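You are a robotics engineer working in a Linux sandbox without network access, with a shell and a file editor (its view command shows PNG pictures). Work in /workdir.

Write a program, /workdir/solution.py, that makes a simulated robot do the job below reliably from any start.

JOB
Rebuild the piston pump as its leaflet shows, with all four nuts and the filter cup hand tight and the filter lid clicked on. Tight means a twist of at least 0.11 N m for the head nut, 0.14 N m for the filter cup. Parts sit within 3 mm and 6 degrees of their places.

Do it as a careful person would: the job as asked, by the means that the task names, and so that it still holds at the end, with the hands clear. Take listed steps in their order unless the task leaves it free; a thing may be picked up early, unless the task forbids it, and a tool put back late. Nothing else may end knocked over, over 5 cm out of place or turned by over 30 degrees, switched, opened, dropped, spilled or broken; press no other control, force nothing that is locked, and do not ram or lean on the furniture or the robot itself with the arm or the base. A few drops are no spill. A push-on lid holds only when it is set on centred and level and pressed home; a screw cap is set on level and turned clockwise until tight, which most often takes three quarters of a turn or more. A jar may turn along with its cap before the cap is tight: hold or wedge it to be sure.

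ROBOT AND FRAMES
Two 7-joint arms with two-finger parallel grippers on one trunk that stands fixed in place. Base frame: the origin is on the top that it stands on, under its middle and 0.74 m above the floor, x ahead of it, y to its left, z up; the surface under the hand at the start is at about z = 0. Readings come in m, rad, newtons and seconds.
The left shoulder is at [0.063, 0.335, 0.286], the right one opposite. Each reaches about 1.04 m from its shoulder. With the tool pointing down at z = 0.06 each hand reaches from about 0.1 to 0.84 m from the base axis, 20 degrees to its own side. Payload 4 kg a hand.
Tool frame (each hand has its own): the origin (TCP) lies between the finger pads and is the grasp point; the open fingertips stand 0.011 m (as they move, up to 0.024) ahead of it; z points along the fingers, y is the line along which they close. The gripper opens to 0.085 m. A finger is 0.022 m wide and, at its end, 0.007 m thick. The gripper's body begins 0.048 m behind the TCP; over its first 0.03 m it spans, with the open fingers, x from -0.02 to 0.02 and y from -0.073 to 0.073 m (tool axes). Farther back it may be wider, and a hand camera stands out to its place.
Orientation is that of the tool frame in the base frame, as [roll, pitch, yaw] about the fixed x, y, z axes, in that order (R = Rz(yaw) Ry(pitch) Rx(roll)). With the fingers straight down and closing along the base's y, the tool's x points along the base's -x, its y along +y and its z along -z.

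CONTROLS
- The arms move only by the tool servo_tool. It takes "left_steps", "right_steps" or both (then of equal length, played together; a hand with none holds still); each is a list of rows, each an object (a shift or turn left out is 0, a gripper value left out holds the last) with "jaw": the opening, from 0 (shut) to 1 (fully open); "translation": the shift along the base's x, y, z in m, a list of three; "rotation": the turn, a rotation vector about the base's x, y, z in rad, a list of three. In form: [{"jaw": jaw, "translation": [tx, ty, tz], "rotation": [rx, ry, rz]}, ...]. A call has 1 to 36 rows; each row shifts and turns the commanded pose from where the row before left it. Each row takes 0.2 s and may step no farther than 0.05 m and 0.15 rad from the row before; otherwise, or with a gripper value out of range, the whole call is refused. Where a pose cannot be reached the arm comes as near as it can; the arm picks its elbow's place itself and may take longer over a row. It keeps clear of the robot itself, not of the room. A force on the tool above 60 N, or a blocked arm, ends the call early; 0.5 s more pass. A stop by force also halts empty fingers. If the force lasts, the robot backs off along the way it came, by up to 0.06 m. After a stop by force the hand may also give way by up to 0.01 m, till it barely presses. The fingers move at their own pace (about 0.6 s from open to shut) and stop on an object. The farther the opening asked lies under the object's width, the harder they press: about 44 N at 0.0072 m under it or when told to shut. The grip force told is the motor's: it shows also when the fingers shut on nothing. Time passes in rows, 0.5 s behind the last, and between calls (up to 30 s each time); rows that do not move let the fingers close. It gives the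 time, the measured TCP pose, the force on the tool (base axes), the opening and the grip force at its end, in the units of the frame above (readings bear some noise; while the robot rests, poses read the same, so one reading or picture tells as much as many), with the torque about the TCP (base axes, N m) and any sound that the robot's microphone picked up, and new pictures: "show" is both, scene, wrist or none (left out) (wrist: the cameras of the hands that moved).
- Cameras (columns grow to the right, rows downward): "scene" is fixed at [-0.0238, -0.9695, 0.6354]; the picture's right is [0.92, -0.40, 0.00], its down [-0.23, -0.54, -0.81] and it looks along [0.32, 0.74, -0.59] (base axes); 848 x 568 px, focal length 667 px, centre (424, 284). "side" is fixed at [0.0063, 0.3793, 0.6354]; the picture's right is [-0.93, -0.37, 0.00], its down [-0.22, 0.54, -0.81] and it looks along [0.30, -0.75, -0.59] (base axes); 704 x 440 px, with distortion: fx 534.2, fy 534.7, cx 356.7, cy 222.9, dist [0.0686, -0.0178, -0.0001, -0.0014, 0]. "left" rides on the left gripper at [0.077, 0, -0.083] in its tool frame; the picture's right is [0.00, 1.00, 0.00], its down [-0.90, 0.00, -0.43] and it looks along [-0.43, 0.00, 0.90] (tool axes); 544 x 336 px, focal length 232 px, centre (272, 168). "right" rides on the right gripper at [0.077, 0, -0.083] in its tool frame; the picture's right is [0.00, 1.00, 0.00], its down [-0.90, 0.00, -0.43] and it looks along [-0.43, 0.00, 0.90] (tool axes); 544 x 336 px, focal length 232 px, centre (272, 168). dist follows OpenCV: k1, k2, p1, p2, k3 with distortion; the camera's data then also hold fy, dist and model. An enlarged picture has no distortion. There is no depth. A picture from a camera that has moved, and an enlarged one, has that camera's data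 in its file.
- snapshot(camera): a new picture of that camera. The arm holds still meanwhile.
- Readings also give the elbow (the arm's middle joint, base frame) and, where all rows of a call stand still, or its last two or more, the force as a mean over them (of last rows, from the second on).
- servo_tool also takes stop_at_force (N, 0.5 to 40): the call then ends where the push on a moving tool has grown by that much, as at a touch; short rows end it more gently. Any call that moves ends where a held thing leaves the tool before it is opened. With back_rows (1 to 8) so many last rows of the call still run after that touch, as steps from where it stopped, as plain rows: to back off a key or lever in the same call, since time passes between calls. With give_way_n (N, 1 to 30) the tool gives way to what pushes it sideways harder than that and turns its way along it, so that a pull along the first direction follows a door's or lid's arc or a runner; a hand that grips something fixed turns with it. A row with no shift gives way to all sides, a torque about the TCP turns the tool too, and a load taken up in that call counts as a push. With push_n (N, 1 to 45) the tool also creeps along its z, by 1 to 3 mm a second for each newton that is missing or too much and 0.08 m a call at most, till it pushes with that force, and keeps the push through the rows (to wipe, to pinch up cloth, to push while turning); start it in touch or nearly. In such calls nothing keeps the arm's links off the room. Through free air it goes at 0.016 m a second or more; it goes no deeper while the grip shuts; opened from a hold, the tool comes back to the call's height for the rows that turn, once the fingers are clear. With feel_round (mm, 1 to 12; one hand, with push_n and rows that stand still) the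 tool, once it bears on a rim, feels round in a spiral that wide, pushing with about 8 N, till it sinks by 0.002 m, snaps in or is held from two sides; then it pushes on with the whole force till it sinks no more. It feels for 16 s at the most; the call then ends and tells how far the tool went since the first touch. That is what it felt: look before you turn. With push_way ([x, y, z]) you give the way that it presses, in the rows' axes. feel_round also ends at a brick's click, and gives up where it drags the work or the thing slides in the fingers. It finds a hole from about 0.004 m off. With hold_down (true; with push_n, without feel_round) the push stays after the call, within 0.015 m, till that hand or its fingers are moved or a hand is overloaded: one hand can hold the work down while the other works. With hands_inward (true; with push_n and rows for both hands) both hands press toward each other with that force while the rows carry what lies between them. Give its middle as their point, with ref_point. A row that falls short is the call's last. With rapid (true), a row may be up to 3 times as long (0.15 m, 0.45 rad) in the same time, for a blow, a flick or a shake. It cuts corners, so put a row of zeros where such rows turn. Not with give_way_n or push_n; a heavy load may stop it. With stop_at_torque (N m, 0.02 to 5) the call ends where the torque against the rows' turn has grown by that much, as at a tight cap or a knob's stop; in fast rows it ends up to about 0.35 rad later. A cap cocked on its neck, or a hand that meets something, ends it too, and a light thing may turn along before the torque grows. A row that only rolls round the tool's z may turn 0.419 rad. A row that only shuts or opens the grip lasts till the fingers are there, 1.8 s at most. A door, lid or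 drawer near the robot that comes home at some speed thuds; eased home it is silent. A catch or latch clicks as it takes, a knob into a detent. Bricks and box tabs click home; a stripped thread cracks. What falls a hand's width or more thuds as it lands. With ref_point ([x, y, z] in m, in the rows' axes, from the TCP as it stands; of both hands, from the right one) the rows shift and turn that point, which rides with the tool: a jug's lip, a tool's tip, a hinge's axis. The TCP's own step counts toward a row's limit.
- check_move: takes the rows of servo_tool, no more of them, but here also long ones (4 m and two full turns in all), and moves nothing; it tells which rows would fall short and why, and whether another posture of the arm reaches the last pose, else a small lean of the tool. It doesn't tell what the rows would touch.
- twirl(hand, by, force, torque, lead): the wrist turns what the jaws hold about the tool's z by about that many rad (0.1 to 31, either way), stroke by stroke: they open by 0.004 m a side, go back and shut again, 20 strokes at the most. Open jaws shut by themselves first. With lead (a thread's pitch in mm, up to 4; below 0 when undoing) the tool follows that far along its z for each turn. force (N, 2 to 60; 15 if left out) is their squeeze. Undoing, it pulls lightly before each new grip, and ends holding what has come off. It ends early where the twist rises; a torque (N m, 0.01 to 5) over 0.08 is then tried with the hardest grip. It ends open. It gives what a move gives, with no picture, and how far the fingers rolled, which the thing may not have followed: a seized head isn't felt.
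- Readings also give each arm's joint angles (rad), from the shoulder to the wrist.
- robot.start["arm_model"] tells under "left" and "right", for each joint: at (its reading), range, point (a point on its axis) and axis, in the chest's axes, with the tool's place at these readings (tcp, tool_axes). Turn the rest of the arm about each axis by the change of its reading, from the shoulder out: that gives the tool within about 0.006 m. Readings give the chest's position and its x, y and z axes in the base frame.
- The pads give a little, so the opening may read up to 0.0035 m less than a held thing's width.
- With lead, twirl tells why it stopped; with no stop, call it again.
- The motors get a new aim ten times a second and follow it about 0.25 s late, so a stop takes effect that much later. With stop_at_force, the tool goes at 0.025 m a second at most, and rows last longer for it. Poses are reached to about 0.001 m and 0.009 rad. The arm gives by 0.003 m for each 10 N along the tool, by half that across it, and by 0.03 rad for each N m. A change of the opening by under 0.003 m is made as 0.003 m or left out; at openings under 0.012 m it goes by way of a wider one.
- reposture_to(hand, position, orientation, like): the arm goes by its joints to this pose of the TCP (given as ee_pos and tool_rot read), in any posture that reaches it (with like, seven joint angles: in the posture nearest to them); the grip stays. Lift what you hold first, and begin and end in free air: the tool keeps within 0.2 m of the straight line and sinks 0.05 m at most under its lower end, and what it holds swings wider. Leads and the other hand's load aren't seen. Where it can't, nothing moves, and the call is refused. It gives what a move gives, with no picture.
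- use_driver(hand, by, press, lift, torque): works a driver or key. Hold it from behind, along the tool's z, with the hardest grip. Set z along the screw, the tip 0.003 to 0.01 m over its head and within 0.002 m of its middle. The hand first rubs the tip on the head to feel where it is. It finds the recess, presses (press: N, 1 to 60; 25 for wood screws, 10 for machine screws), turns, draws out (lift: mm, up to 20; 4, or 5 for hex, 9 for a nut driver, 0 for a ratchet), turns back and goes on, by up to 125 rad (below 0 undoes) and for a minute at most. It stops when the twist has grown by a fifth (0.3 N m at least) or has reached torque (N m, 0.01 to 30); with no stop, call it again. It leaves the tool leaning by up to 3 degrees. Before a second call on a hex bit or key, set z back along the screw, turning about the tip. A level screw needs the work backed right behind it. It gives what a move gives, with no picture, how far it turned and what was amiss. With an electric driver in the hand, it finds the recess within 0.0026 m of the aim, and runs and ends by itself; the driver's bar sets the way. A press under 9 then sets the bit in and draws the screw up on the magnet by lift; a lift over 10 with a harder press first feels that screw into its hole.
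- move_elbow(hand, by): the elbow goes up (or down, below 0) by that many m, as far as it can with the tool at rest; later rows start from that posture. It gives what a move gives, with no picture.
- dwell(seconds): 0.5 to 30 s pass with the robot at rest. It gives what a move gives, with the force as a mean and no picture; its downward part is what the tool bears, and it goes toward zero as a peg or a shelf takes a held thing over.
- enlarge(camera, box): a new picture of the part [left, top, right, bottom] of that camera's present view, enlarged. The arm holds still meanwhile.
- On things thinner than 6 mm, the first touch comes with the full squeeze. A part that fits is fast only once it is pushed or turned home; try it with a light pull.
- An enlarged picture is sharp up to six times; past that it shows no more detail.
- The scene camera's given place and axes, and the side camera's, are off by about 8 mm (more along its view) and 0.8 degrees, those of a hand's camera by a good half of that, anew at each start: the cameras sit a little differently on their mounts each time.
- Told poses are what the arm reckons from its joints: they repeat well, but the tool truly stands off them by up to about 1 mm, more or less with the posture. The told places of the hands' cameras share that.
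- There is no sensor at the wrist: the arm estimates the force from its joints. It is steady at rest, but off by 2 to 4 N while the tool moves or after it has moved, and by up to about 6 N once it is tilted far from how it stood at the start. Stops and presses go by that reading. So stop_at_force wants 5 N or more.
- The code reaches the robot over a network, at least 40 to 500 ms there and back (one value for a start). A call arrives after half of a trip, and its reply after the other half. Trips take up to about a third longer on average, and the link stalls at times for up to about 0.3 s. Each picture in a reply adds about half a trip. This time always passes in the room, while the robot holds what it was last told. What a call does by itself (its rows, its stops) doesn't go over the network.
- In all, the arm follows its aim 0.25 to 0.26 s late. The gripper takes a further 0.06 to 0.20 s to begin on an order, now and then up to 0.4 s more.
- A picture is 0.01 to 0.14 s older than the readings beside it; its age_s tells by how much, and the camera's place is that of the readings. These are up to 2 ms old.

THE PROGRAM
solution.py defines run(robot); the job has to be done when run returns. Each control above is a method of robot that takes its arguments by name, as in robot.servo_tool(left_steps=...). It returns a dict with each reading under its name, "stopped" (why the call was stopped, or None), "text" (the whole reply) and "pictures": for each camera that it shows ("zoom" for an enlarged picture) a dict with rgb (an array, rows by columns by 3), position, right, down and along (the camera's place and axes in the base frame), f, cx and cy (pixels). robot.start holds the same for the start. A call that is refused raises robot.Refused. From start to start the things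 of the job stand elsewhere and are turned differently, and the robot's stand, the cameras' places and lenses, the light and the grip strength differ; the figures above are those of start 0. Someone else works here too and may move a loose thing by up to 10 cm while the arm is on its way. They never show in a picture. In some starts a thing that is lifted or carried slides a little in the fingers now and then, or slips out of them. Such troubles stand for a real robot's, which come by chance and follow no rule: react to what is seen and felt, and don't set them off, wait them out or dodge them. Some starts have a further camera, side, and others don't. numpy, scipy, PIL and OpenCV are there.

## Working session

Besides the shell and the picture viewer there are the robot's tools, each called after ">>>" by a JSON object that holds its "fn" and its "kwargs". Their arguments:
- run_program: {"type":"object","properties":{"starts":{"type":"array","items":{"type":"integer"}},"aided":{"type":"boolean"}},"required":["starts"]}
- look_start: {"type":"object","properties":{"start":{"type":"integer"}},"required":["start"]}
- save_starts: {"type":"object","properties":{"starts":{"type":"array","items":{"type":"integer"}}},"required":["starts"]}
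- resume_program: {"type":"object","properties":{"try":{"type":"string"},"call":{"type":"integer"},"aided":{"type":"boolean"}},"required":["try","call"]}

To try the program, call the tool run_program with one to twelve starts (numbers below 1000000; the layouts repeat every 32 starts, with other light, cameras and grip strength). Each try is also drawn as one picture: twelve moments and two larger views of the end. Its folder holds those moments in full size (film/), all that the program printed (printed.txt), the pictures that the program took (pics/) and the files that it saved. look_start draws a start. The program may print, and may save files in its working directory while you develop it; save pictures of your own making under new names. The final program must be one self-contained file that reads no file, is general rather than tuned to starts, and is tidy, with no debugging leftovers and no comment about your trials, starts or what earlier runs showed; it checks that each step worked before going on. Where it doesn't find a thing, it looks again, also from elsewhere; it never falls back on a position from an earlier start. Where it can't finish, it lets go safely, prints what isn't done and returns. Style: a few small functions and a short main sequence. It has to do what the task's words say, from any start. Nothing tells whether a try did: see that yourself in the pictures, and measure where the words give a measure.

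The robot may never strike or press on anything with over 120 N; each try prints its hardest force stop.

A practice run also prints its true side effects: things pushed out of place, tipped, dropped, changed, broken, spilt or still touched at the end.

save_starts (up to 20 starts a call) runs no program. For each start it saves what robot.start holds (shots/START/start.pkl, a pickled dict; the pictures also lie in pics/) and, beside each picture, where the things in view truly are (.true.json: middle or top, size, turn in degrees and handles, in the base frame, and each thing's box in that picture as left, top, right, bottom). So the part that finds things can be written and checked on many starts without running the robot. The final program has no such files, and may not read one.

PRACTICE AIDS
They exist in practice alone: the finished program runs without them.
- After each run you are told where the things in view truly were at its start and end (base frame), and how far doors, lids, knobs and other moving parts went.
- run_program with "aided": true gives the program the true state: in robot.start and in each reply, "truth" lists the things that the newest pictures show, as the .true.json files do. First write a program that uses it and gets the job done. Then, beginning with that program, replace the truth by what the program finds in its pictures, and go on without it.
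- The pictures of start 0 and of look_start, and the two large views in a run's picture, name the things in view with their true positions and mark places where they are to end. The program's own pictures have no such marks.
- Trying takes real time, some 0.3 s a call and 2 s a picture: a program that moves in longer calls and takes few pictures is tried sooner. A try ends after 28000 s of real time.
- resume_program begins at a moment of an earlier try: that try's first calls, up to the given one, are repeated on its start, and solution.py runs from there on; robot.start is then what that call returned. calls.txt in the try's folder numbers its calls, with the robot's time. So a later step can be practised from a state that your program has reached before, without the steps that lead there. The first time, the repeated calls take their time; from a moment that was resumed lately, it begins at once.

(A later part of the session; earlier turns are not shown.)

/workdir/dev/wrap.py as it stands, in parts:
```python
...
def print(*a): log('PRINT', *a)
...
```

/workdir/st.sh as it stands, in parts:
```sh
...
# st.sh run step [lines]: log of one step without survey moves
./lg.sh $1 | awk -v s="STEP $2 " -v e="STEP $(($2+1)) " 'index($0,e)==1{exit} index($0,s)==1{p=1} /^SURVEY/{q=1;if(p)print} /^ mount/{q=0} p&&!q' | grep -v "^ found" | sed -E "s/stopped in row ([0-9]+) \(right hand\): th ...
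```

>>> {"fn": "run_program", "kwargs": {"starts": [160,161,163,165,167,168,169,171,172,173], "aided": true}}

```text
start 160: the program ran to its end; ended at 1159 s after 522 calls; force stops 0; side effects: none; picture: runs/043_start160/film.png
truly, at the start (base frame, m): finned cylinder middle [0.248, -0.178, 0.022], turned 32.0 degrees; piston middle [0.143, -0.059, 0.033], turned -31.0 degrees; valve plate middle [0.384, -0.165, 0.016], turned -79.0 degrees; disc valve middle [0.443, -0.265, 0.008], turned 175.0 degrees; disc valve middle [0.487, -0.322, 0.008], turned 81.0 degrees; cylinder head middle [0.284, -0.035, 0.018], turned -168.0 degrees; pleated filter middle [0.439, -0.506, 0.013], turned 38.0 degrees; head nut middle [0.178, -0.248, 0.008], turned -178.0 degrees; head nut middle [0.493, -0.364, 0.008], turned 130.0 degrees; head nut middle [0.337, -0.593, 0.019], turned 52.0 degrees; head nut middle [0.335, -0.403, 0.008], turned -46.0 degrees; filter cup middle [0.193, -0.359, 0.015], turned -153.0 degrees; filter lid middle [0.142, -0.544, 0.009], turned 12.0 degrees; light switch rocker middle [0.736, -0.5, 0.453], turned to 7.0 degrees (shut -7.0, open 7.0); piston block middle [0.395, -0.043, 0.016], turned -90.0 degrees; pegged nut block middle [0.325, -0.523, 0.009], turned -92.0 degrees
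truly, at the end (base frame, m): 
truly, parts that move: light switch rocker turns from -7 (shut) to 7 (open) degrees: 7 at the start, 7 to 7 on the way, 7 at the end

start 161: the program ran to its end; ended at 921 s after 450 calls; force stops 0; side effects: pump valve1 on the floor; pump plate is still touched; picture: runs/043_start161/film.png
truly, at the start (base frame, m): finned cylinder middle [0.19, -0.115, 0.022], turned 114.0 degrees; piston middle [0.445, 0.123, 0.033], turned 93.0 degrees; valve plate middle [0.383, -0.072, 0.016], turned -107.0 degrees; disc valve middle [0.451, -0.16, 0.008], turned -179.0 degrees; disc valve middle [0.312, -0.027, 0.008], turned 80.0 degrees; cylinder head middle [0.191, 0.012, 0.018], turned 46.0 degrees; pleated filter middle [0.374, -0.325, 0.013], turned -94.0 degrees; head nut middle [0.151, -0.412, 0.008], turned 87.0 degrees; head nut middle [0.254, -0.425, 0.019], turned -19.0 degrees; head nut middle [0.212, -0.352, 0.008], turned -151.0 degrees; head nut middle [0.183, -0.222, 0.008], turned -26.0 degrees; filter cup middle [0.457, -0.22, 0.015], turned 67.0 degrees; filter lid middle [0.449, -0.333, 0.009], turned -164.0 degrees; pump leaflet middle [0.614, -0.205, 0.133], turned -90.0 degrees; short plate rest middle [0.383, -0.072, 0.006], turned -107.0 degrees; piston block middle [0.395, 0.057, 0.016], turned -90.0 degrees
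truly, at the end (base frame, m): finned cylinder middle [0.19, -0.115, 0.022], turned 114.0 degrees; piston middle [0.445, 0.123, 0.033], turned 93.0 degrees; valve plate middle [0.385, -0.073, 0.056], turned -107.0 degrees; disc valve middle [0.292, -0.024, 0.008], turned -146.0 degrees; disc valve middle [0.463, -1.412, -0.732], turned 43.0 degrees; cylinder head middle [0.154, 0.039, 0.018], turned -146.0 degrees; pleated filter middle [0.374, -0.325, 0.013], turned -94.0 degrees; head nut middle [0.291, 0.056, 0.008], turned -150.0 degrees; head nut middle [0.433, -0.438, 0.007], turned 149.0 degrees; head nut middle [0.212, -0.352, 0.008], turned -151.0 degrees; head nut middle [0.183, -0.222, 0.008], turned -26.0 degrees; filter cup middle [0.491, 0.057, 0.015], turned 160.0 degrees; filter lid middle [0.45, -0.343, 0.009], turned -161.0 degrees; short plate rest middle [0.383, -0.072, 0.006], turned -107.0 degrees; piston block middle [0.395, 0.057, 0.016], turned -90.0 degrees; pump crankcase middle [0.338, -0.205, 0.067], turned -90.0 degrees

start 163: the program ran to its end; ended at 725 s after 400 calls; force stops 0; side effects: none; picture: runs/043_start163/film.png
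truly, at the start (base frame, m): finned cylinder middle [0.407, -0.084, 0.022], turned -95.0 degrees; piston middle [0.42, 0.081, 0.033], turned 78.0 degrees; valve plate middle [0.259, 0.085, 0.016], turned -119.0 degrees; disc valve middle [0.144, 0.015, 0.008], turned -29.0 degrees; disc valve middle [0.145, -0.383, 0.008], turned 124.0 degrees; cylinder head middle [0.072, 0.134, 0.018], turned 162.0 degrees; pleated filter middle [0.363, -0.199, 0.013], turned -179.0 degrees; head nut middle [0.429, -0.153, 0.008], turned 166.0 degrees; head nut middle [0.373, -0.383, 0.008], turned -25.0 degrees; head nut middle [0.406, -0.278, 0.008], turned -166.0 degrees; head nut middle [0.424, -0.351, 0.008], turned 28.0 degrees; filter cup middle [0.416, 0.008, 0.015], turned -169.0 degrees; filter lid middle [0.289, -0.371, 0.009], turned 179.0 degrees; pump crankcase middle [0.288, -0.055, 0.067], turned -90.0 degrees; pump leaflet middle [0.564, -0.055, 0.133], turned -90.0 degrees; short plate rest middle [0.259, 0.085, 0.006], turned -119.0 degrees
truly, at the end (base frame, m):

start 165: the program ran to its end; ended at 1017 s after 355 calls; force stops 0; side effects: none; picture: runs/043_start165/film.png
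truly, at the start (base frame, m): finned cylinder middle [0.45, -0.346, 0.022], turned 68.0 degrees; piston middle [0.227, -0.152, 0.033], turned -34.0 degrees; valve plate middle [0.372, -0.033, 0.016], turned -90.0 degrees; disc valve middle [0.367, -0.314, 0.008], turned -128.0 degrees; disc valve middle [0.222, -0.087, 0.008], turned -47.0 degrees; cylinder head middle [0.159, 0.0, 0.018], turned -50.0 degrees; pleated filter middle [0.491, -0.487, 0.013], turned 132.0 degrees; head nut middle [0.339, -0.445, 0.008], turned 41.0 degrees; head nut middle [0.314, -0.538, 0.008], turned -159.0 degrees; head nut middle [0.307, -0.076, 0.008], turned 128.0 degrees; head nut middle [0.247, -0.265, 0.008], turned 139.0 degrees; filter cup middle [0.155, -0.148, 0.015], turned -13.0 degrees; filter lid middle [0.395, -0.502, 0.009], turned -90.0 degrees; pegged nut block middle [0.255, -0.395, 0.009], turned -90.0 degrees; pump leaflet middle [0.614, -0.205, 0.133], turned -90.0 degrees; light switch rocker middle [0.736, -0.4, 0.453], turned to 7.0 degrees (shut -7.0, open 7.0)
truly, at the end (base frame, m): finned cylinder middle [0.45, -0.346, 0.022], turned 68.0 degrees; piston middle [0.227, -0.152, 0.033], turned -34.0 degrees; valve plate middle [0.372, -0.033, 0.016], turned -90.0 degrees; disc valve middle [0.367, -0.314, 0.008], turned -128.0 degrees; disc valve middle [0.438, -0.172, 0.008], turned -9.0 degrees; cylinder head middle [0.17, -0.023, 0.018], turned 0.0 degrees; pleated filter middle [0.491, -0.487, 0.013], turned 132.0 degrees; head nut middle [0.339, -0.445, 0.008], turned 41.0 degrees; head nut middle [0.314, -0.538, 0.008], turned -159.0 degrees; head nut middle [0.307, -0.076, 0.008], turned 128.0 degrees; head nut middle [0.247, -0.265, 0.008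], turned 139.0 degrees; filter cup middle [0.155, -0.148, 0.015], turned -13.0 degrees; filter lid middle [0.395, -0.502, 0.009], turned -90.0 degrees; friction plate middle [0.26, 0.718, 0.014], turned -90.0 degrees; clutch drum middle [0.33, 0.55, 0.026], turned -90.0 degrees; long plate rest middle [0.26, 0.79, 0.006], turned -90.0 degrees
truly, parts that move: light switch rocker turns from -7 (shut) to 7 (open) degrees: 7 at the start, 7 to 7 on the way, 7 at the end

start 167: the program ran to its end; ended at 850 s after 388 calls; force stops 0; side effects: pump nut0 is still touched; picture: runs/043_start167/film.png
truly, at the start (base frame, m): finned cylinder middle [0.152, -0.125, 0.022], turned 158.0 degrees; piston middle [0.32, 0.144, 0.033], turned -167.0 degrees; valve plate middle [0.417, 0.044, 0.016], turned -106.0 degrees; disc valve middle [0.219, -0.408, 0.008], turned 53.0 degrees; disc valve middle [0.31, 0.024, 0.008], turned -37.0 degrees; cylinder head middle [0.232, 0.116, 0.018], turned 17.0 degrees; pleated filter middle [0.604, -0.399, 0.013], turned 17.0 degrees; head nut middle [0.167, -0.261, 0.008], turned 51.0 degrees; head nut middle [0.352, -0.303, 0.008], turned 162.0 degrees; head nut middle [0.439, -0.044, 0.008], turned -151.0 degrees; head nut middle [0.454, -0.125, 0.008], turned -48.0 degrees; filter cup middle [0.156, 0.004, 0.015], turned -110.0 degrees; filter lid middle [0.424, -0.322, 0.009], turned 128.0 degrees; pump leaflet middle [0.608, -0.105, 0.133], turned -93.0 degrees; pump crankcase middle [0.338, -0.105, 0.067], turned -90.0 degrees; pegged nut block middle [0.255, -0.295, 0.009], turned -90.0 degrees
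truly, at the end (base frame, m): finned cylinder middle [0.152, -0.125, 0.022], turned 158.0 degrees; piston middle [0.32, 0.144, 0.033], turned -167.0 degrees; valve plate middle [0.417, 0.044, 0.016], turned -106.0 degrees; disc valve middle [0.219, -0.408, 0.008], turned 53.0 degrees; disc valve middle [0.25, 0.035, 0.008], turned 119.0 degrees; cylinder head middle [0.168, 0.116, 0.018], turned 61.0 degrees; pleated filter middle [0.604, -0.399, 0.013], turned 17.0 degrees; head nut middle [0.167, -0.259, 0.294], turned 51.0 degrees; head nut middle [0.352, -0.303, 0.008], turned 162.0 degrees; head nut middle [0.467, -0.166, 0.008], turned 157.0 degrees; head nut middle [0.454, -0.125, 0.008], turned -48.0 degrees; filter cup middle [0.156, 0.004, 0.015], turned -110.0 degrees; filter lid middle [0.424, -0.322, 0.009], turned 128.0 degrees; pegged nut block middle [0.255, -0.295, 0.009], turned -90.0 degrees; pump crankcase middle [0.338, -0.105, 0.067], turned -90.0 degrees; clutch drum middle [0.33, 0.65, 0.026], turned -90.0 degrees

start 168: the program ran to its end; ended at 1065 s after 481 calls; force stops 0; side effects: pump cup on the floor; picture: runs/043_start168/film.png
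truly, at the start (base frame, m): finned cylinder middle [0.085, -0.128, 0.022], turned 171.0 degrees; piston middle [0.155, 0.006, 0.033], turned 84.0 degrees; valve plate middle [0.409, 0.037, 0.016], turned -107.0 degrees; disc valve middle [0.378, -0.077, 0.008], turned -19.0 degrees; disc valve middle [0.445, -0.224, 0.008], turned -123.0 degrees; cylinder head middle [0.205, 0.143, 0.018], turned 143.0 degrees; pleated filter middle [0.419, -0.129, 0.013], turned 100.0 degrees; head nut middle [0.177, -0.147, 0.008], turned -118.0 degrees; head nut middle [0.388, -0.275, 0.008], turned 122.0 degrees; head nut middle [0.137, -0.248, 0.008], turned -164.0 degrees; head nut middle [0.225, -0.38, 0.008], turned -71.0 degrees; filter cup middle [0.352, -0.203, 0.015], turned 87.0 degrees; filter lid middle [0.324, -0.327, 0.009], turned -26.0 degrees; pump leaflet middle [0.568, -0.067, 0.133], turned -90.0 degrees; short plate rest middle [0.409, 0.037, 0.006], turned -107.0 degrees; pump crankcase middle [0.288, -0.055, 0.067], turned -90.0 degrees
truly, at the end (base frame, m): finned cylinder middle [0.085, -0.128, 0.022], turned 171.0 degrees; piston middle [0.155, 0.006, 0.033], turned 84.0 degrees; valve plate middle [0.319, -0.194, 0.004], turned 60.0 degrees; disc valve middle [0.2, 0.086, 0.008], turned 14.0 degrees; disc valve middle [0.215, -0.024, 0.007], turned -32.0 degrees; cylinder head middle [0.201, 0.208, 0.018], turned -149.0 degrees; pleated filter middle [0.419, -0.129, 0.013], turned 100.0 degrees; head nut middle [0.177, -0.147, 0.008], turned -118.0 degrees; head nut middle [0.186, 0.156, 0.007], turned -29.0 degrees; head nut middle [0.137, -0.248, 0.008], turned -164.0 degrees; head nut middle [0.32, 0.087, 0.008], turned 0.0 degrees;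 filter cup middle [0.329, -0.505, -0.725], turned 67.0 degrees; filter lid middle [0.324, -0.327, 0.009], turned -26.0 degrees; long plate rest middle [0.355, 0.46, 0.006], turned -90.0 degrees

start 169: the program ran to its end; ended at 595 s after 266 calls; force stops 0; side effects: none; picture: runs/043_start169/film.png
truly, at the start (base frame, m): finned cylinder middle [0.171, -0.041, 0.022], turned 148.0 degrees; piston middle [0.251, 0.086, 0.033], turned 170.0 degrees; valve plate middle [0.434, 0.008, 0.016], turned -64.0 degrees; disc valve middle [0.32, -0.464, 0.008], turned -80.0 degrees; disc valve middle [0.314, -0.008, 0.008], turned 17.0 degrees; cylinder head middle [0.189, -0.177, 0.018], turned 123.0 degrees; pleated filter middle [0.446, -0.29, 0.013], turned 54.0 degrees; head nut middle [0.213, -0.256, 0.008], turned -100.0 degrees; head nut middle [0.327, -0.345, 0.008], turned -158.0 degrees; head nut middle [0.267, -0.455, 0.019], turned -120.0 degrees; head nut middle [0.149, -0.418, 0.008], turned -128.0 degrees; filter cup middle [0.47, -0.409, 0.015], turned 15.0 degrees; filter lid middle [0.388, -0.432, 0.009], turned -76.0 degrees; pump leaflet middle [0.601, -0.122, 0.133], turned -88.0 degrees; short plate rest middle [0.434, 0.008, 0.006], turned -64.0 degrees; pump crankcase middle [0.338, -0.155, 0.067], turned -90.0 degrees
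truly, at the end (base frame, m): finned cylinder middle [0.171, -0.041, 0.022], turned 148.0 degrees; piston middle [0.251, 0.086, 0.033], turned 170.0 degrees; valve plate middle [0.434, 0.008, 0.016], turned -64.0 degrees; disc valve middle [0.32, -0.464, 0.008], turned -80.0 degrees; disc valve middle [0.314, -0.008, 0.008], turned 17.0 degrees; cylinder head middle [0.145, 0.037, 0.045], turned 96.0 degrees; pleated filter middle [0.446, -0.29, 0.013], turned 54.0 degrees; head nut middle [0.213, -0.256, 0.008], turned -100.0 degrees; head nut middle [0.327, -0.345, 0.008], turned -158.0 degrees; head nut middle [0.267, -0.455, 0.019], turned -120.0 degrees; head nut middle [0.149, -0.418, 0.008], turned -128.0 degrees; filter cup middle [0.47, -0.409, 0.015], turned 15.0 degrees; filter lid middle [0.388, -0.432, 0.009], turned -76.0 degrees; clutch drum middle [0.33, 0.6, 0.026], turned -90.0 degrees; clutch spring middle [0.222, 0.204, 0.028], turned -90.0 degrees; friction plate middle [0.26, 0.768, 0.014], turned -90.0 degrees
truly, parts that move: light switch rocker turns from -7 (shut) to 7 (open) degrees: 7 at the start, 7 to 7 on the way, 7 at the end

start 171: the program ran to its end; ended at 1324 s after 638 calls; force stops 0; side effects: none; picture: runs/043_start171/film.png
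truly, at the start (base frame, m): finned cylinder middle [0.404, -0.096, 0.022], turned 71.0 degrees; piston middle [0.301, 0.123, 0.033], turned -7.0 degrees; valve plate middle [0.218, 0.088, 0.016], turned -61.0 degrees; disc valve middle [0.117, -0.208, 0.008], turned -170.0 degrees; disc valve middle [0.098, -0.034, 0.008], turned 159.0 degrees; cylinder head middle [0.185, -0.117, 0.018], turned -90.0 degrees; pleated filter middle [0.255, -0.365, 0.013], turned 50.0 degrees; head nut middle [0.417, -0.28, 0.008], turned 120.0 degrees; head nut middle [0.111, -0.161, 0.008], turned -93.0 degrees; head nut middle [0.145, -0.045, 0.008], turned 15.0 degrees; head nut middle [0.187, -0.384, 0.008], turned 150.0 degrees; filter cup middle [0.347, -0.219, 0.015], turned -83.0 degrees; filter lid middle [0.369, -0.335, 0.009], turned 179.0 degrees; pump leaflet middle [0.564, -0.055, 0.133], turned -90.0 degrees; pump crankcase middle [0.288, -0.055, 0.067], turned -90.0 degrees
truly, at the end (base frame, m): finned cylinder middle [0.404, -0.096, 0.022], turned 71.0 degrees; piston middle [0.301, 0.123, 0.033], turned -7.0 degrees; valve plate middle [0.218, 0.088, 0.016], turned -61.0 degrees; disc valve middle [0.117, -0.208, 0.008], turned -170.0 degrees; disc valve middle [0.078, -0.036, 0.008], turned 143.0 degrees; cylinder head middle [0.185, -0.117, 0.018], turned -90.0 degrees; pleated filter middle [0.36, -0.234, 0.013], turned 12.0 degrees; head nut middle [0.118, 0.205, 0.008], turned 164.0 degrees; head nut middle [0.111, -0.161, 0.008], turned -93.0 degrees; head nut middle [0.145, -0.045, 0.008], turned 15.0 degrees; head nut middle [0.187, -0.384, 0.008], turned 150.0 degrees; filter cup middle [0.243, 0.204, 0.015], turned 119.0 degrees; filter lid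 middle [0.388, -0.329, 0.009], turned 130.0 degrees; pegged nut block middle [0.205, -0.245, 0.009], turned -90.0 degrees; pump leaflet middle [0.564, -0.055, 0.133], turned -90.0 degrees; pump crankcase middle [0.288, -0.055, 0.067], turned -90.0 degrees

start 172: the program ran to its end; ended at 1259 s after 581 calls; force stops 0; side effects: none; picture: runs/043_start172/film.png
truly, at the start (base frame, m): finned cylinder middle [0.209, -0.127, 0.022], turned -167.0 degrees; piston middle [0.497, 0.059, 0.033], turned -138.0 degrees; valve plate middle [0.394, -0.05, 0.016], turned -92.0 degrees; disc valve middle [0.481, -0.132, 0.008], turned -161.0 degrees; disc valve middle [0.411, -0.373, 0.008], turned 78.0 degrees; cylinder head middle [0.095, -0.079, 0.018], turned 56.0 degrees; pleated filter middle [0.598, -0.475, 0.013], turned -6.0 degrees; head nut middle [0.466, -0.39, 0.008], turned 152.0 degrees; head nut middle [0.286, -0.3, 0.008], turned -83.0 degrees; head nut middle [0.472, -0.297, 0.008], turned 154.0 degrees; head nut middle [0.358, -0.344, 0.008], turned 104.0 degrees; filter cup middle [0.198, -0.243, 0.015], turned 145.0 degrees; filter lid middle [0.369, -0.468, 0.009], turned -86.0 degrees; pump leaflet middle [0.607, -0.206, 0.133], turned -91.0 degrees; light switch rocker middle [0.736, -0.4, 0.453], turned to 7.0 degrees (shut -7.0, open 7.0); short plate rest middle [0.394, -0.05, 0.006], turned -92.0 degrees
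truly, at the end (base frame, m): finned cylinder middle [0.209, -0.127, 0.022], turned -167.0 degrees; piston middle [0.497, 0.059, 0.033], turned -138.0 degrees; valve plate middle [0.449, -0.305, 0.004], turned -30.0 degrees; disc valve middle [0.449, -0.465, 0.008], turned 152.0 degrees; disc valve middle [0.18, 0.049, 0.008], turned -120.0 degrees; cylinder head middle [0.095, -0.079, 0.018], turned 56.0 degrees; pleated filter middle [0.13, 0.015, 0.013], turned 119.0 degrees; head nut middle [0.466, -0.39, 0.008], turned 152.0 degrees; head nut middle [0.33, 0.055, 0.008], turned -30.0 degrees; head nut middle [0.314, -0.082, 0.008], turned -142.0 degrees; head nut middle [0.358, -0.344, 0.008], turned 104.0 degrees; filter cup middle [0.249, 0.015, 0.015], turned 25.0 degrees; filter lid middle [0.421, -0.371, 0.009], turned -115.0 degrees; pegged nut block middle [0.255, -0.395, 0.009], turned -90.0 degrees; pump crankcase middle [0.338, -0.205, 0.067], turned -90.0 degrees; pump leaflet middle [0.607, -0.206, 0.133], turned -91.0 degrees
truly, parts that move: light switch rocker turns from -7 (shut) to 7 (open) degrees: 7 at the start, 7 to 7 on the way, 7 at the end

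start 173: the program ran to its end; ended at 593 s after 232 calls; force stops 0; side effects: none; picture: runs/043_start173/film.png
truly, at the start (base frame, m): finned cylinder middle [0.198, 0.133, 0.022], turned 9.0 degrees; piston middle [0.293, 0.137, 0.033], turned -165.0 degrees; valve plate middle [0.402, 0.041, 0.016], turned -107.0 degrees; disc valve middle [0.305, -0.383, 0.019], turned -128.0 degrees; disc valve middle [0.311, -0.331, 0.019], turned 90.0 degrees; cylinder head middle [0.113, -0.02, 0.018], turned -14.0 degrees; pleated filter middle [0.219, -0.199, 0.013], turned -84.0 degrees; head nut middle [0.473, -0.216, 0.008], turned -86.0 degrees; head nut middle [0.208, -0.397, 0.008], turned 88.0 degrees; head nut middle [0.267, 0.034, 0.008], turned -170.0 degrees; head nut middle [0.234, -0.341, 0.008], turned 165.0 degrees; filter cup middle [0.171, -0.109, 0.015], turned -46.0 degrees; filter lid middle [0.447, -0.326, 0.009], turned -115.0 degrees; pegged nut block middle [0.294, -0.334, 0.009], turned -92.0 degrees; pump leaflet middle [0.61, -0.109, 0.133], turned -89.0 degrees; short plate rest middle [0.402, 0.041, 0.006], turned -107.0 degrees
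truly, at the end (base frame, m): finned cylinder middle [0.198, 0.133, 0.022], turned 9.0 degrees; piston middle [0.293, 0.137, 0.033], turned -165.0 degrees; valve plate middle [0.402, 0.041, 0.016], turned -107.0 degrees; disc valve middle [0.305, -0.383, 0.019], turned -128.0 degrees; disc valve middle [0.311, -0.331, 0.019], turned 90.0 degrees; cylinder head middle [0.092, 0.039, 0.028], turned -168.0 degrees; pleated filter middle [0.219, -0.199, 0.013], turned -84.0 degrees; head nut middle [0.473, -0.216, 0.008], turned -86.0 degrees; head nut middle [0.208, -0.397, 0.008], turned 88.0 degrees; head nut middle [0.267, 0.034, 0.008], turned -170.0 degrees; head nut middle [0.234, -0.341, 0.008], turned 165.0 degrees; filter cup middle [0.171, -0.109, 0.015], turned -46.0 degrees; filter lid middle [0.447, -0.326, 0.009], turned -115.0 degrees; pump crankcase middle [0.338, -0.105, 0.067], turned -90.0 degrees; short plate rest middle [0.402, 0.041, 0.006], turned -107.0 degrees; pump leaflet middle [0.61, -0.109, 0.133], turned -89.0 degrees
```

```bash
cd /workdir; for d in runs/043_*; do echo "== $d"; grep -E "^STEP|RESULT|PRINT|Error| truth" $d/log.txt | python -c "
import sys,re
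o=''
for l in sys.stdin:
    l=l.strip()
    if l.startswith('STEP'): o+='\n  '+' '.join(l.split()[2:-4])+' @'+l.split()[-1]+':'
    elif l.startswith('truth'): o+=' tilts'+str(re.findall(r'\]\), (\w+)',l)).replace(\"'\",'')
    else: o+=' '+l.replace('RESULT ','').replace('PRINT ','!')[:70]+';'
print(o[1:])"; done
```

```text
== runs/043_start160
  cylinder head @287: tilts[155] held cylinder head score 0.69;
  disc valve @1015: tilts[90, 0] held disc valve score 0.49;
  head nut @1482: tilts[] held head nut score 0.79;
  filter cup @1817: setup failed filter cup the hand's way was blocked;
  valve plate @1825: tilts[] held valve plate score 0.85;
  filter cup @2119: tilts[] held filter cup score 0.72;
  pleated filter @2388: if time.time() - T0 > LIMIT: raise TimeoutError('real time limit'); TimeoutError: real time limit;
== runs/043_start161
  cylinder head @265: tilts[156] held cylinder head score 0.66;
  disc valve @921: tilts[0, 0] held disc valve score 0.71;
  head nut @1231: tilts[0, 90, 0, 0] held head nut score 0.73;
  filter cup @1519: tilts[151] held filter cup score 0.59;
  valve plate @1982: setup failed valve plate the hand's way was blocked; !Stopped: the hand's way was blocked. Not done: finned cylinder.;
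== runs/043_start163
  cylinder head @287: tilts[0] held cylinder head score 0.70;
  disc valve @659: tilts[180, 0] held disc valve score 0.58;
  head nut @961: tilts[] held head nut score 0.69;
  filter cup @1319: setup failed filter cup the hand's way was blocked;
  valve plate @1349: setup failed valve plate the hand's way was blocked;
  filter cup @1356: setup failed filter cup the hand's way was blocked;
  pleated filter @1360: setup failed pleated filter the hand finds no way to the place;
  filter lid @1388: setup failed filter lid the hand finds no way to the place;
  filter lid @1422: setup failed filter lid the hand finds no way to the place;
  finned cylinder @1455: setup failed finned cylinder the hand finds no way to the place;
  cylinder head @1461: setup failed cylinder head the hand's way was blocked;
== runs/043_start165
  cylinder head @282: tilts[154] !the cylinder head could not be gripped; tilts[90] !the cylinder head could not be gripped; tilts[90] held cylinder head score 0.73;
  disc valve @2319: if time.time() - T0 > LIMIT: raise TimeoutError('real time limit'); TimeoutError: real time limit;
== runs/043_start167
  cylinder head @279: tilts[0] !the cylinder head left the fingers; tilts[0] !the cylinder head is not where it was seen; tilts[0] held cylinder head score 0.66;
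  disc valve @1348: tilts[0, 0] held disc valve score 0.78;
  head nut @1656: tilts[0, 0, 0, 0] held head nut score 0.78; !Stopped: row 10 steps farther than a row can; nothing moved. Not done;
== runs/043_start168
  cylinder head @282: tilts[156] held cylinder head score 0.68;
  disc valve @978: tilts[0, 90] held disc valve score 0.75;
  head nut @1355: tilts[0, 94, 0, 0] held head nut score 0.79;
  filter cup @1655: tilts[0] held filter cup score 0.62;
  valve plate @1951: tilts[16] held valve plate score 0.88;
  filter cup @2321: if time.time() - T0 > LIMIT: raise TimeoutError('real time limit'); TimeoutError: real time limit;
== runs/043_start169
  cylinder head @283: tilts[90] !the cylinder head could not be gripped; tilts[90] !the cylinder head is not where it was seen; tilts[90] !no cylinder head was found; tilts[90] !the cylinder head could not be gripped; if time.time() - T0 > LIMIT: raise TimeoutError('real time limit'); TimeoutError: real time limit;
== runs/043_start171
  cylinder head @270: setup failed cylinder head the hand finds no way to the place;
  disc valve @292: setup failed disc valve the disc valve could not be gripped;
  head nut @360: setup failed head nut the hand's way was blocked;
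  filter cup @454: tilts[163] held filter cup score 0.73;
  valve plate @1037: setup failed valve plate the hand finds no way to the place;
  filter cup @1051: tilts[180] held filter cup score 0.66;
  pleated filter @1546: tilts[0] held pleated filter score 0.59;
  filter lid @1832: tilts[180] held filter lid score 0.85;
  filter lid @2290: tilts[180] log(' truth', truth_of(kind)); install(bench, step); break; fetch(bench, step); bench.measure_load(); log('held', step.kind.name, ; if time.time() - T0 > LIMIT: raise TimeoutError('real time limit'); TimeoutError: real time limit;
== runs/043_start172
  cylinder head @271: setup failed cylinder head the cylinder head could not be gripped;
  disc valve @317: tilts[0, 90] held disc valve score 0.75;
  head nut @719: tilts[0, 0, 0, 0] held head nut score 0.80;
  filter cup @993: tilts[0] held filter cup score 0.71;
  valve plate @1324: tilts[180] held valve plate score 0.84;
  filter cup @1731: tilts[0] held filter cup score 0.73;
  pleated filter @2035: tilts[90] held pleated filter score 0.61;
  filter lid @2366: if time.time() - T0 > LIMIT: raise TimeoutError('real time limit'); TimeoutError: real time limit;
== runs/043_start173
  cylinder head @282: tilts[90] !the hand finds no way to the place; tilts[90] !the hand finds no way to the place; tilts[90] !the hand finds no way to the place; tilts[90] !the hand finds no way to the place; tilts[90] !the hand finds no way to the place; FAILED cylinder head;
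  disc valve @2388: if time.time() - T0 > LIMIT: raise TimeoutError('real time limit'); TimeoutError: real time limit;
```

```bash
cd /workdir; f() { sed -e 's/right hand //g; s/approached as far as the arm can//; s/(1 is at the shoulder)//; s/  */ /g; s/F \[[^]]*\] Mz [-0-9.]*//; s/no clear posture.*//; s/{.hand.*}//' | cut -c1-${1:-190}; }; echo 161; grep -A14 "STEP 2 valve" runs/043_start161/log.txt | f; echo 163; grep -A32 "STEP 10 filter cup" runs/043_start163/log.txt | head -30 | f; echo 167; tail -8 runs/043_start167/log.txt | f
```

```text
161
STEP 2 valve plate call 404 real 1982
 #406 884.9 servo 36 [454.1 157. 169.1]  w 68.0 0.0 |q [ 0.98 0.98 0.22 0.73 -0.12 1.55 -2.71] el 0.5182 |
 #407 886.9 servo 7 [390.4 -55.2 168.7]  w 68.0 0.1 |q [ 1.03 1.12 0.31 0.9 0.18 2.03 -2.62] el 0.4658 |
 #408 890.5 servo 2 {'stop_at_force': 14} [388.9 -55.6 91.9]  w 68.0 0.0 |q [ 1.03 1.24 0.31 0.91 0.13 1.93 -2.65] el 0.4208 |
 fit hover valve plate [384.75 -71.31 11.5 ] yaw 73.3 tilt [0. 0.] moved [ 0.18 -0.19 0. ] score 0.80 SIDE 0 ['0.80', '0.76']
 fit 38 recognise [384.79 -71.21 11.9 ] yaw 73.3 tilt [0. 0.] score 0.83 
 #411 893.1 servo 2 {'stop_at_force': 12} [388.8 -56.2 57.8]  w 68.0 0.1 |q [ 1.02 1.29 0.31 0.9 0.12 1.89 -2.67] el 0.3981 |
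 #412 894.9 servo 6 {'stop_at_force': 8} [388.3 -55.7 32.6]  w 68.0 0.1 |q [ 1.03 1.34 0.31 0.89 0.11 1.86 -2.68] el 0.381 |
 #413 896.3 servo 2 [388.1 -55.8 32.3]  w 55.9 40.9 |q [ 1.02 1.34 0.29 0.89 0.12 1.86 -2.69] el 0.3818 |
 #415 897.5 servo 3 [388.3 -55.9 73.2]  w 55.9 41.5 |q [ 1.03 1.26 0.3 0.92 0.13 1.9 -2.66] el 0.411 |
 #416 check would fall short: row 2, 3 (row 2: joint 6 at its end ; short by 0.045 m and 0.0 rad; another posture of the arm reaches the last pose)
 #418 900.9 servo 36 [387.9 -56.8 192.7]  w 55.9 41.1 |q [ 1.15 1.13 0.65 0.92 0.01 2.05 -2.42] el 0.461 | out of reach, : row 3 (row 3: joint 6 at its end ; short by 0.016 m and 0.0 rad)
 #419 902.3 servo 4 [388.8 -55. 73.2]  w 55.9 40.8 |q [ 1.14 1.3 0.62 0.93 -0.08 1.89 -2.51] el 0.3939 |
RESULT setup failed valve plate the hand's way was blocked
 fit 39 measure_load [385.36 -70.55 52.58] yaw 73.3 tilt [-0.46 -0.13] score 0.77 off [-0.11 -0.12 0.09]
163
STEP 10 filter cup call 263 real 1319
 #265 634.0 servo 18 [415.5 21. 168.5]  w 62.4 0.1 |q [ 1.04 1. 0.1 0.92 0.32 1.8 -2.51] el 0.5121 |
 #266 638.0 servo 2 {'stop_at_force': 14} [416.4 21.7 91.2]  w 62.4 0.1 |q [ 1.04 1.1 0.08 0.97 0.32 1.66 -2.57] el 0.4761 |
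 fit hover filter cup [416.01 8.72 0. ] yaw 2.7 tilt [0. 0.] moved [-0.69 0.42 0. ] score 0.87 SIDE 0 ['0.87', '0.17', '0.71']
 fit 17 recognise [416.02 8.7 -0.48] yaw 2.9 tilt [0. 0.] score 0.91 
 #269 642.3 servo 2 {'stop_at_force': 12} [415.6 21.5 55.6]  w 62.4 0.1 |q [ 1.04 1.15 0.09 0.98 0.31 1.61 -2.6 ] el 0.4571 |
 #270 644.5 servo 6 {'stop_at_force': 8} [415.6 21.9 37.3]  w 62.4 0.0 |q [ 1.04 1.18 0.09 0.98 0.31 1.58 -2.6 ] el 0.4471 | stopped in row 6 (right hand): the force on the tool changed by a
 #271 645.9 servo 3 [415. 21.9 97.5]  w 62.4 0.1 |q [ 1.05 1.08 0.1 0.98 0.31 1.66 -2.56] el 0.482 |
 #273 649.5 servo 6 [415.9 23.8 168.7]  w 62.4 0.1 |q [ 1.23 1.26 0.69 0.64 0.05 2.05 -2.25] el 0.4099 |
 #274 653.5 servo 3 {'stop_at_force': 14} [415.4 25.6 86. ]  w 62.4 0.1 |q [ 1.22 1.41 0.66 0.58 0.01 2.01 -2.32] el 0.3491 |
 fit hover filter cup [415.93 8.82 0. ] yaw 1.5 tilt [0. 0.] moved [-0.08 0.1 0. ] score 0.69 SIDE 0 ['0.69', '0.16', '0.60']
 fit 18 recognise [415.95 8.7 -0.53] yaw 0.6 tilt [0. 0.] score 0.74 
 #276 check would fall short: row 2 (row 2: joint 6 at its end ; short by 0.025 m and 0.017 rad; another posture of the arm reaches the last pose)
 #278 657.3 servo 36 [414.9 26.6 144.3]  w 62.4 0.1 |q [ 1.26 1.33 0.81 0.61 -0.05 2.05 -2.23] el 0.3801 | out of reach, : row 2 (row 2: joint 6 at its end ; short by 0.025 m and 0.017 rad)
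 #279 658.6 servo 2 [416.4 25.4 85.2]  w 62.4 0.0 |q [ 1.24 1.43 0.79 0.58 -0.08 2.01 -2.28] el 0.3398 |
RESULT setup failed filter cup the hand's way was blocked
STEP 2 valve plate call 279 real 1349
 #280 check would fall short: row 2, 10, 11, 12, 13, 14, 15 (row 2: joint 6 at its end ; short by 0.024 m and 0.017 rad; another posture of the arm reaches the last pose)
 #281 check would fall short: row 2 (row 2: joint 6 at its end ; short by 0.024 m and 0.017 rad; another posture of the arm reaches the last pose)
 #282 check would fall short: row 2 (row 2: joint 6 at its end ; short by 0.024 m and 0.017 rad; another posture of the arm reaches the last pose)
 #283 check would fall short: row 2, 3 (row 2: joint 6 at its end ; short by 0.06 m and 0.017 rad; another posture of the arm reaches the last pose)
 #284 check would fall short: row 1 (row 1: joint 6 at its end ; short by 0.024 m and 0.017 rad; another posture of the arm reaches the last pose)
 #285 check would fall short: row 1 (row 1: joint 6 at its end ; short by 0.024 m and 0.017 rad; another posture of the arm reaches the last pose)
 #287 663.3 servo 36 [416.1 27. 137.8]  w 85.0 0.0 |q [ 1.25 1.35 0.8 0.6 -0.04 2.05 -2.22] el 0.3739 | out of reach, : row 2 (row 2: joint 6 at its end ; short by 0.024 m and 0.017 rad)
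 #288 664.6 servo 2 [416.3 24.7 86. ]  w 85.0 0.0 |q [ 1.24 1.43 0.78 0.59 -0.08 2. -2.28] el 0.3421 |
RESULT setup failed valve plate the hand's way was blocked
STEP 10 filter cup call 288 real 1356
 #289 check would fall short: row 2 (row 2: joint 6 at its end ; short by 0.024 m and 0.017 rad; another posture of the arm reaches the last pose)
 #291 667.2 servo 36 [416.7 25.6 137.1]  w 62.4 0.1 |q [ 1.25 1.35 0.79 0.6 -0.04 2.05 -2.23] el 0.3739 | out of reach, : row 2 (row 2: joint 6 at its end ; short by 0.024 m and 0.017 rad)
 #292 668.4 servo 2 [416.1 24.6 85.7]  w 62.4 0.0 |q [ 1.24 1.43 0.78 0.59 -0.07 2. -2.28] el 0.3422 |
167
RESULT held head nut score 0.78
 fit 23 measure_load [ 166.49 -260.91 40.13] yaw 80.9 tilt [0.16 0.2 ] score 0.79 off [-0.01 0.21 0.04]
REFUSED servo_tool row 10 steps farther than a row can; nothing moved
PRINT Stopped: row 10 steps farther than a row can; nothing moved. Not done: finned cylinder.
 fit 24 measure_load [ 166.5 -260.9 40.14] yaw 80.9 tilt [0.18 0.18] score 0.79 off [-0.01 0.21 0.04]
REFUSED servo_tool row 10 steps farther than a row can; nothing moved
 #388 850.4 servo 6 [ 168.1 -252.7 319.4]  w 12.8 25.1 |q [ 1.41 -0.07 0.34 2.02 0.19 1.69 -2.83] el 0.7062 | hardest press of base, trunk or arm so far: 61 N stops so far: 1
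END real 1926
```

```bash
cd /workdir; f() { sed -e 's/right hand //g; s/approached as far as the arm can//; s/(1 is at the shoulder)//; s/  */ /g; s/ Mz [-0-9.]*//; s/no clear posture.*//; s/{.hand.*}//; s/|q.*el [0-9.]*//; s/{.stop_at_force.: /sf/; s/servo //; s/the force on the tool changed//' | cut -c1-${1:-150}; }; grep -B7 -m1 "hardest press" runs/043_start167/log.txt | f 260; echo 165; grep -A36 -m1 " truth" runs/043_start165/log.txt | f; echo 169;  grep -A22 -m1 " truth" runs/043_start169/log.txt | f; echo 173;  grep -A6 -m1 " truth" runs/043_start173/log.txt | f
```

```text
 #50 110.2 repos 0  [234.6 105.8 230.7] F [3.9, -1.9, -1.5] w 85.1 0.0  |
 #51 112.1 2 [234.3 105.8 162. ] F [1.6, 0.0, -0.2] w 85.1 0.1  |
 #52 116.0 2 sf14} [234.8 105.9 78.9] F [3.2, -2.7, -2.8] w 85.1 0.0  |
 fit hover cylinder head [231.07 115.45 -0. ] yaw 16.9 tilt [0. 0.] moved [-0.57 -0.12 0. ] score 0.61 SIDE 0 []
 fit 3 recognise [231.06 115.53 -0.86] yaw 16.9 tilt [0. 0.] score 0.76 
 #54 check would fall short: row 16, 17, 18, 19, 20, 21, 22 (row 16: the arm would meet the other arm; short by 0.02 m and 0.105 rad; 
 #56 119.1 2 sf12} [235.6 104.6 43.6] F [3.6, -2.5, -0.3] w 85.1 0.0  |
 #57 120.8 6 sf8} [228.1 108.2 39.9] F [3.5, -1.3, -0.5] w 85.1 0.1  | the right wrist leant on something, up to 70 N hardest press of base, trunk or arm so far: 61 N stops so far: 1 stopped in row 6 (right hand): the arm was blocked (hand on something outside
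165
 truth [(array([277., 92., 18.]), 154, [])]
 #87 239.8 28 [277.1 90.9 162.2] F [1.3, -2.2, -0.6] w 85.1 0.1  |
 #88 243.7 2 sf14} [278.1 90.5 89.3] F [1.8, -1.8, -0.6] w 85.1 0.1  |
 fit hover cylinder head [273.25 100.33 11.5 ] yaw 39.6 tilt [0. 0.] moved [-1.31 5.11 -2.97] score 0.23 SIDE 0 []
 fit 3 recognise [273.09 100.32 12.44] yaw 39.5 tilt [0. 0.] score 0.24 
 fit 4 tumbled cylinder head [275.48 94.76 24.18] tilt 2.68 foot 0.2 score 0.81
 #91 250.9 2 sf12} [279.3 90.1 53.6] F [2.1, -1.5, -1.0] w 85.1 0.1  |
 #92 253.0 6 sf8} [280.4 89.8 29. ] F [2.1, -0.4, 0.3] w 85.1 0.1  |
 #93 254.5 2 [279.7 89.6 29.1] F [1.2, -1.6, 1.0] w 78.0 24.0  |
 #95 256.8 3 [279.3 89.8 69.4] F [1.6, 0.9, -2.2] w 78.0 23.7  |
 fit 5 measure_load [272.31 98.62 73.72] yaw 38.9 tilt [ 16.18 -19.13] score 0.85 off [ 0.2 -0.06 -0.1 ]
 #99 265.9 22 [248.5 57.3 187. ] F [1.0, -0.7, -1.3] w 78.0 23.6  |
 #100 271.8 3 sf14} [247.8 57.1 60.9] F [1.4, -3.0, 0.1] w 78.0 24.1  |
 fit 6 measure_load [239.57 62.81 53.65] yaw 60.0 tilt [ 49.6 -28.69] score 0.74 off [0.21 0.02 0.1 ]
 #102 276.4 15 sf9} [248.4 57.2 36.2] F [1.5, -2.1, 7.1] w 78.0 24.1  |
 #103 278.3 2 [248.2 57. 36.1] F [1.2, -1.7, 0.9] w 85.1 0.0  |
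 #104 280.6 7 [247.7 57.4 93.1] F [0.9, -1.1, 0.0] w 85.1 0.2  |
 #106 287.4 26 [257.6 52.6 161.7] F [1.0, -0.9, -1.2] w 85.1 0.1  |
 #107 291.1 2 sf14} [256.8 52.2 90.1] F [-1.3, -0.1, -0.9] w 85.1 0.2  |
 fit hover cylinder head [252.02 49.99 -0. ] yaw 59.7 tilt [0. 0.] moved [ 2.03 -6.39 -18.28] score 0.13 SIDE 0 []
 fit 7 recognise [252.03 50.01 -0.48] yaw 60.0 tilt [0. 0.] score 0.18 
 fit 8 tumbled cylinder head [249.15 57.53 27.82] tilt 1.57 foot -0.3 score 0.76
 #110 303.8 36 [114.1 135.6 163. ] F [1.6, -1.3, 1.1] w 85.1 0.0  |
 #111 305.8 5 [241.6 61.7 163. ] F [-0.3, -0.9, 1.2] w 85.1 0.1  |
 #112 309.7 2 sf14} [242.5 61.4 88.7] F [0.2, -0.8, 1.3] w 85.1 0.0  |
 fit hover cylinder head [251.33 65.53 -0. ] yaw -121.8 tilt [0. 0.] moved [ 2.17 8. -17.23] score 0.09 SIDE 0 []
 fit 9 recognise [251.65 65.6 -1.63] yaw -120.9 tilt [0. 0.] score 0.09 
 fit 10 tumbled cylinder head [248.26 57.35 27.66] tilt 1.57 foot -0.4 score 0.66
 #115 323.0 36 [382.2 -20.2 162.3] F [-1.1, -1.8, 0.2] w 85.1 0.2  |
 #116 324.9 5 [254.6 53.2 161.9] F [2.2, 0.2, 0.5] w 85.1 0.1  |
 #117 326.4 2 [254.5 52.5 230. ] F [1.6, 1.2, -1.1] w 85.1 0.1  |
 #118 329.8 repos 0  [254.9 52.1 230. ] F [0.9, 0.2, 0.0] w 85.1 0.0  |
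 #119 331.1 2 [254.3 53.7 161.3] F [1.2, -0.1, 0.5] w 85.1 0.1  |
 #120 335.1 2 sf14} [255.7 53.1 89.4] F [1.1, 0.3, -0.2] w 85.1 0.0  |
 fit hover cylinder head [246.98 56.4 11.5 ] yaw 60.0 tilt [0. 0.] moved [-1.29 -0.95 -5.57] score 0.11 SIDE 0 []
 fit 11 recognise [247.06 56.39 11.62] yaw 60.0 tilt [0. 0.] score 0.12 
 fit 12 tumbled cylinder head [249.43 57.59 27.86] tilt 1.57 foot -0.3 score 0.77
169
 truth [(array([145., 37., 45.]), 90, [])]
 #88 198.2 6 [136.4 45.7 161.7] F [-0.9, 0.6, 1.0] w 85.1 0.0  |
 #89 200.9 2 sf14} [136.5 46.7 108.4] F [0.5, 0.5, 2.4] w 85.1 0.1  |
 fit hover cylinder head [140.64 33.31 -0. ] yaw -91.2 tilt [0. 0.] moved [ 3.24 -3.26 -34.76] score 0.17 SIDE 0 []
 fit 3 recognise [140.35 33.4 -0.61] yaw -91.1 tilt [0. 0.] score 0.17 
 fit 4 tumbled cylinder head [136.1 36.84 44.87] tilt 1.57 foot 0.0 score 0.84
 #92 206.6 3 [134.7 46.9 162.6] F [-1.1, 0.2, 0.1] w 85.1 0.0  |
 #93 209.3 2 sf14} [135.3 46.7 107.7] F [0.4, -0.1, 1.0] w 85.1 0.1  |
 fit hover cylinder head [126.27 45.38 -0. ] yaw -84.1 tilt [0. 0.] moved [ -9.82 8.54 -34.28] score 0.13 SIDE 0 []
 fit 5 recognise [125.57 45.41 -0.91] yaw -84.4 tilt [0. 0.] score 0.13 
 fit 6 tumbled cylinder head [136.2 36.71 45.05] tilt 1.57 foot 0.2 score 0.84
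 #96 214.6 2 [135.3 46.3 162.2] F [-0.6, -0.6, -0.9] w 85.1 0.0  |
 #97 217.3 2 sf14} [135. 46.9 108.2] F [0.6, 0.5, 0.6] w 85.1 0.0  |
 fit hover cylinder head [128.54 45.61 -0. ] yaw -89.0 tilt [0. 0.] moved [ -7.66 8.9 -34.45] score 0.12 SIDE 0 []
 fit 7 recognise [128.06 45.48 -0.63] yaw -89.3 tilt [0. 0.] score 0.13 
 fit 8 tumbled cylinder head [136.21 36.85 45.26] tilt 1.57 foot 0.4 score 0.84
 #100 222.7 2 [135.4 46.9 162.8] F [0.1, 0.2, -0.6] w 85.1 0.1  |
 #101 225.4 2 sf14} [135. 47. 108.] F [0.4, -0.3, 0.9] w 85.1 0.1  |
 fit hover cylinder head [123. 45.22 -0. ] yaw -89.1 tilt [0. 0.] moved [-13.21 8.37 -34.66] score 0.15 SIDE 0 []
 fit 9 recognise [123.56 45.22 1.43] yaw -89.1 tilt [0. 0.] score 0.16 
 fit 10 tumbled cylinder head [136.21 36.79 45.11] tilt 1.57 foot 0.3 score 0.84
 #104 230.9 3 [135.1 46.7 161.6] F [-0.3, -0.3, 2.7] w 85.1 0.0  |
 #105 233.5 2 sf14} [135.3 46.3 109.4] F [1.9, -0.5, 0.6] w 85.1 0.1  |
173
 truth [(array([92., 39., 28.]), 90, [])]
PRINT the hand finds no way to the place
SURVEY
 #92 231.1 3 [171. -5.2 384.9] F [-0.4, -1.1, 0.6] w 85.1 0.1  |
 #93 232.2 2 [171.1 -5.3 384.4] F [-0.5, -1.4, 0.9] w 85.1 0.0  |
 #94 236.6 18 [ 19.3 -64. 384.1] F [-0.5, 0.1, 1.6] w 85.1 0.0  |
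 #96 238.6 4 [155.1 -44.6 384.7] F [-0.2, -0.4, 2.2] w 85.1 0.1  |
```

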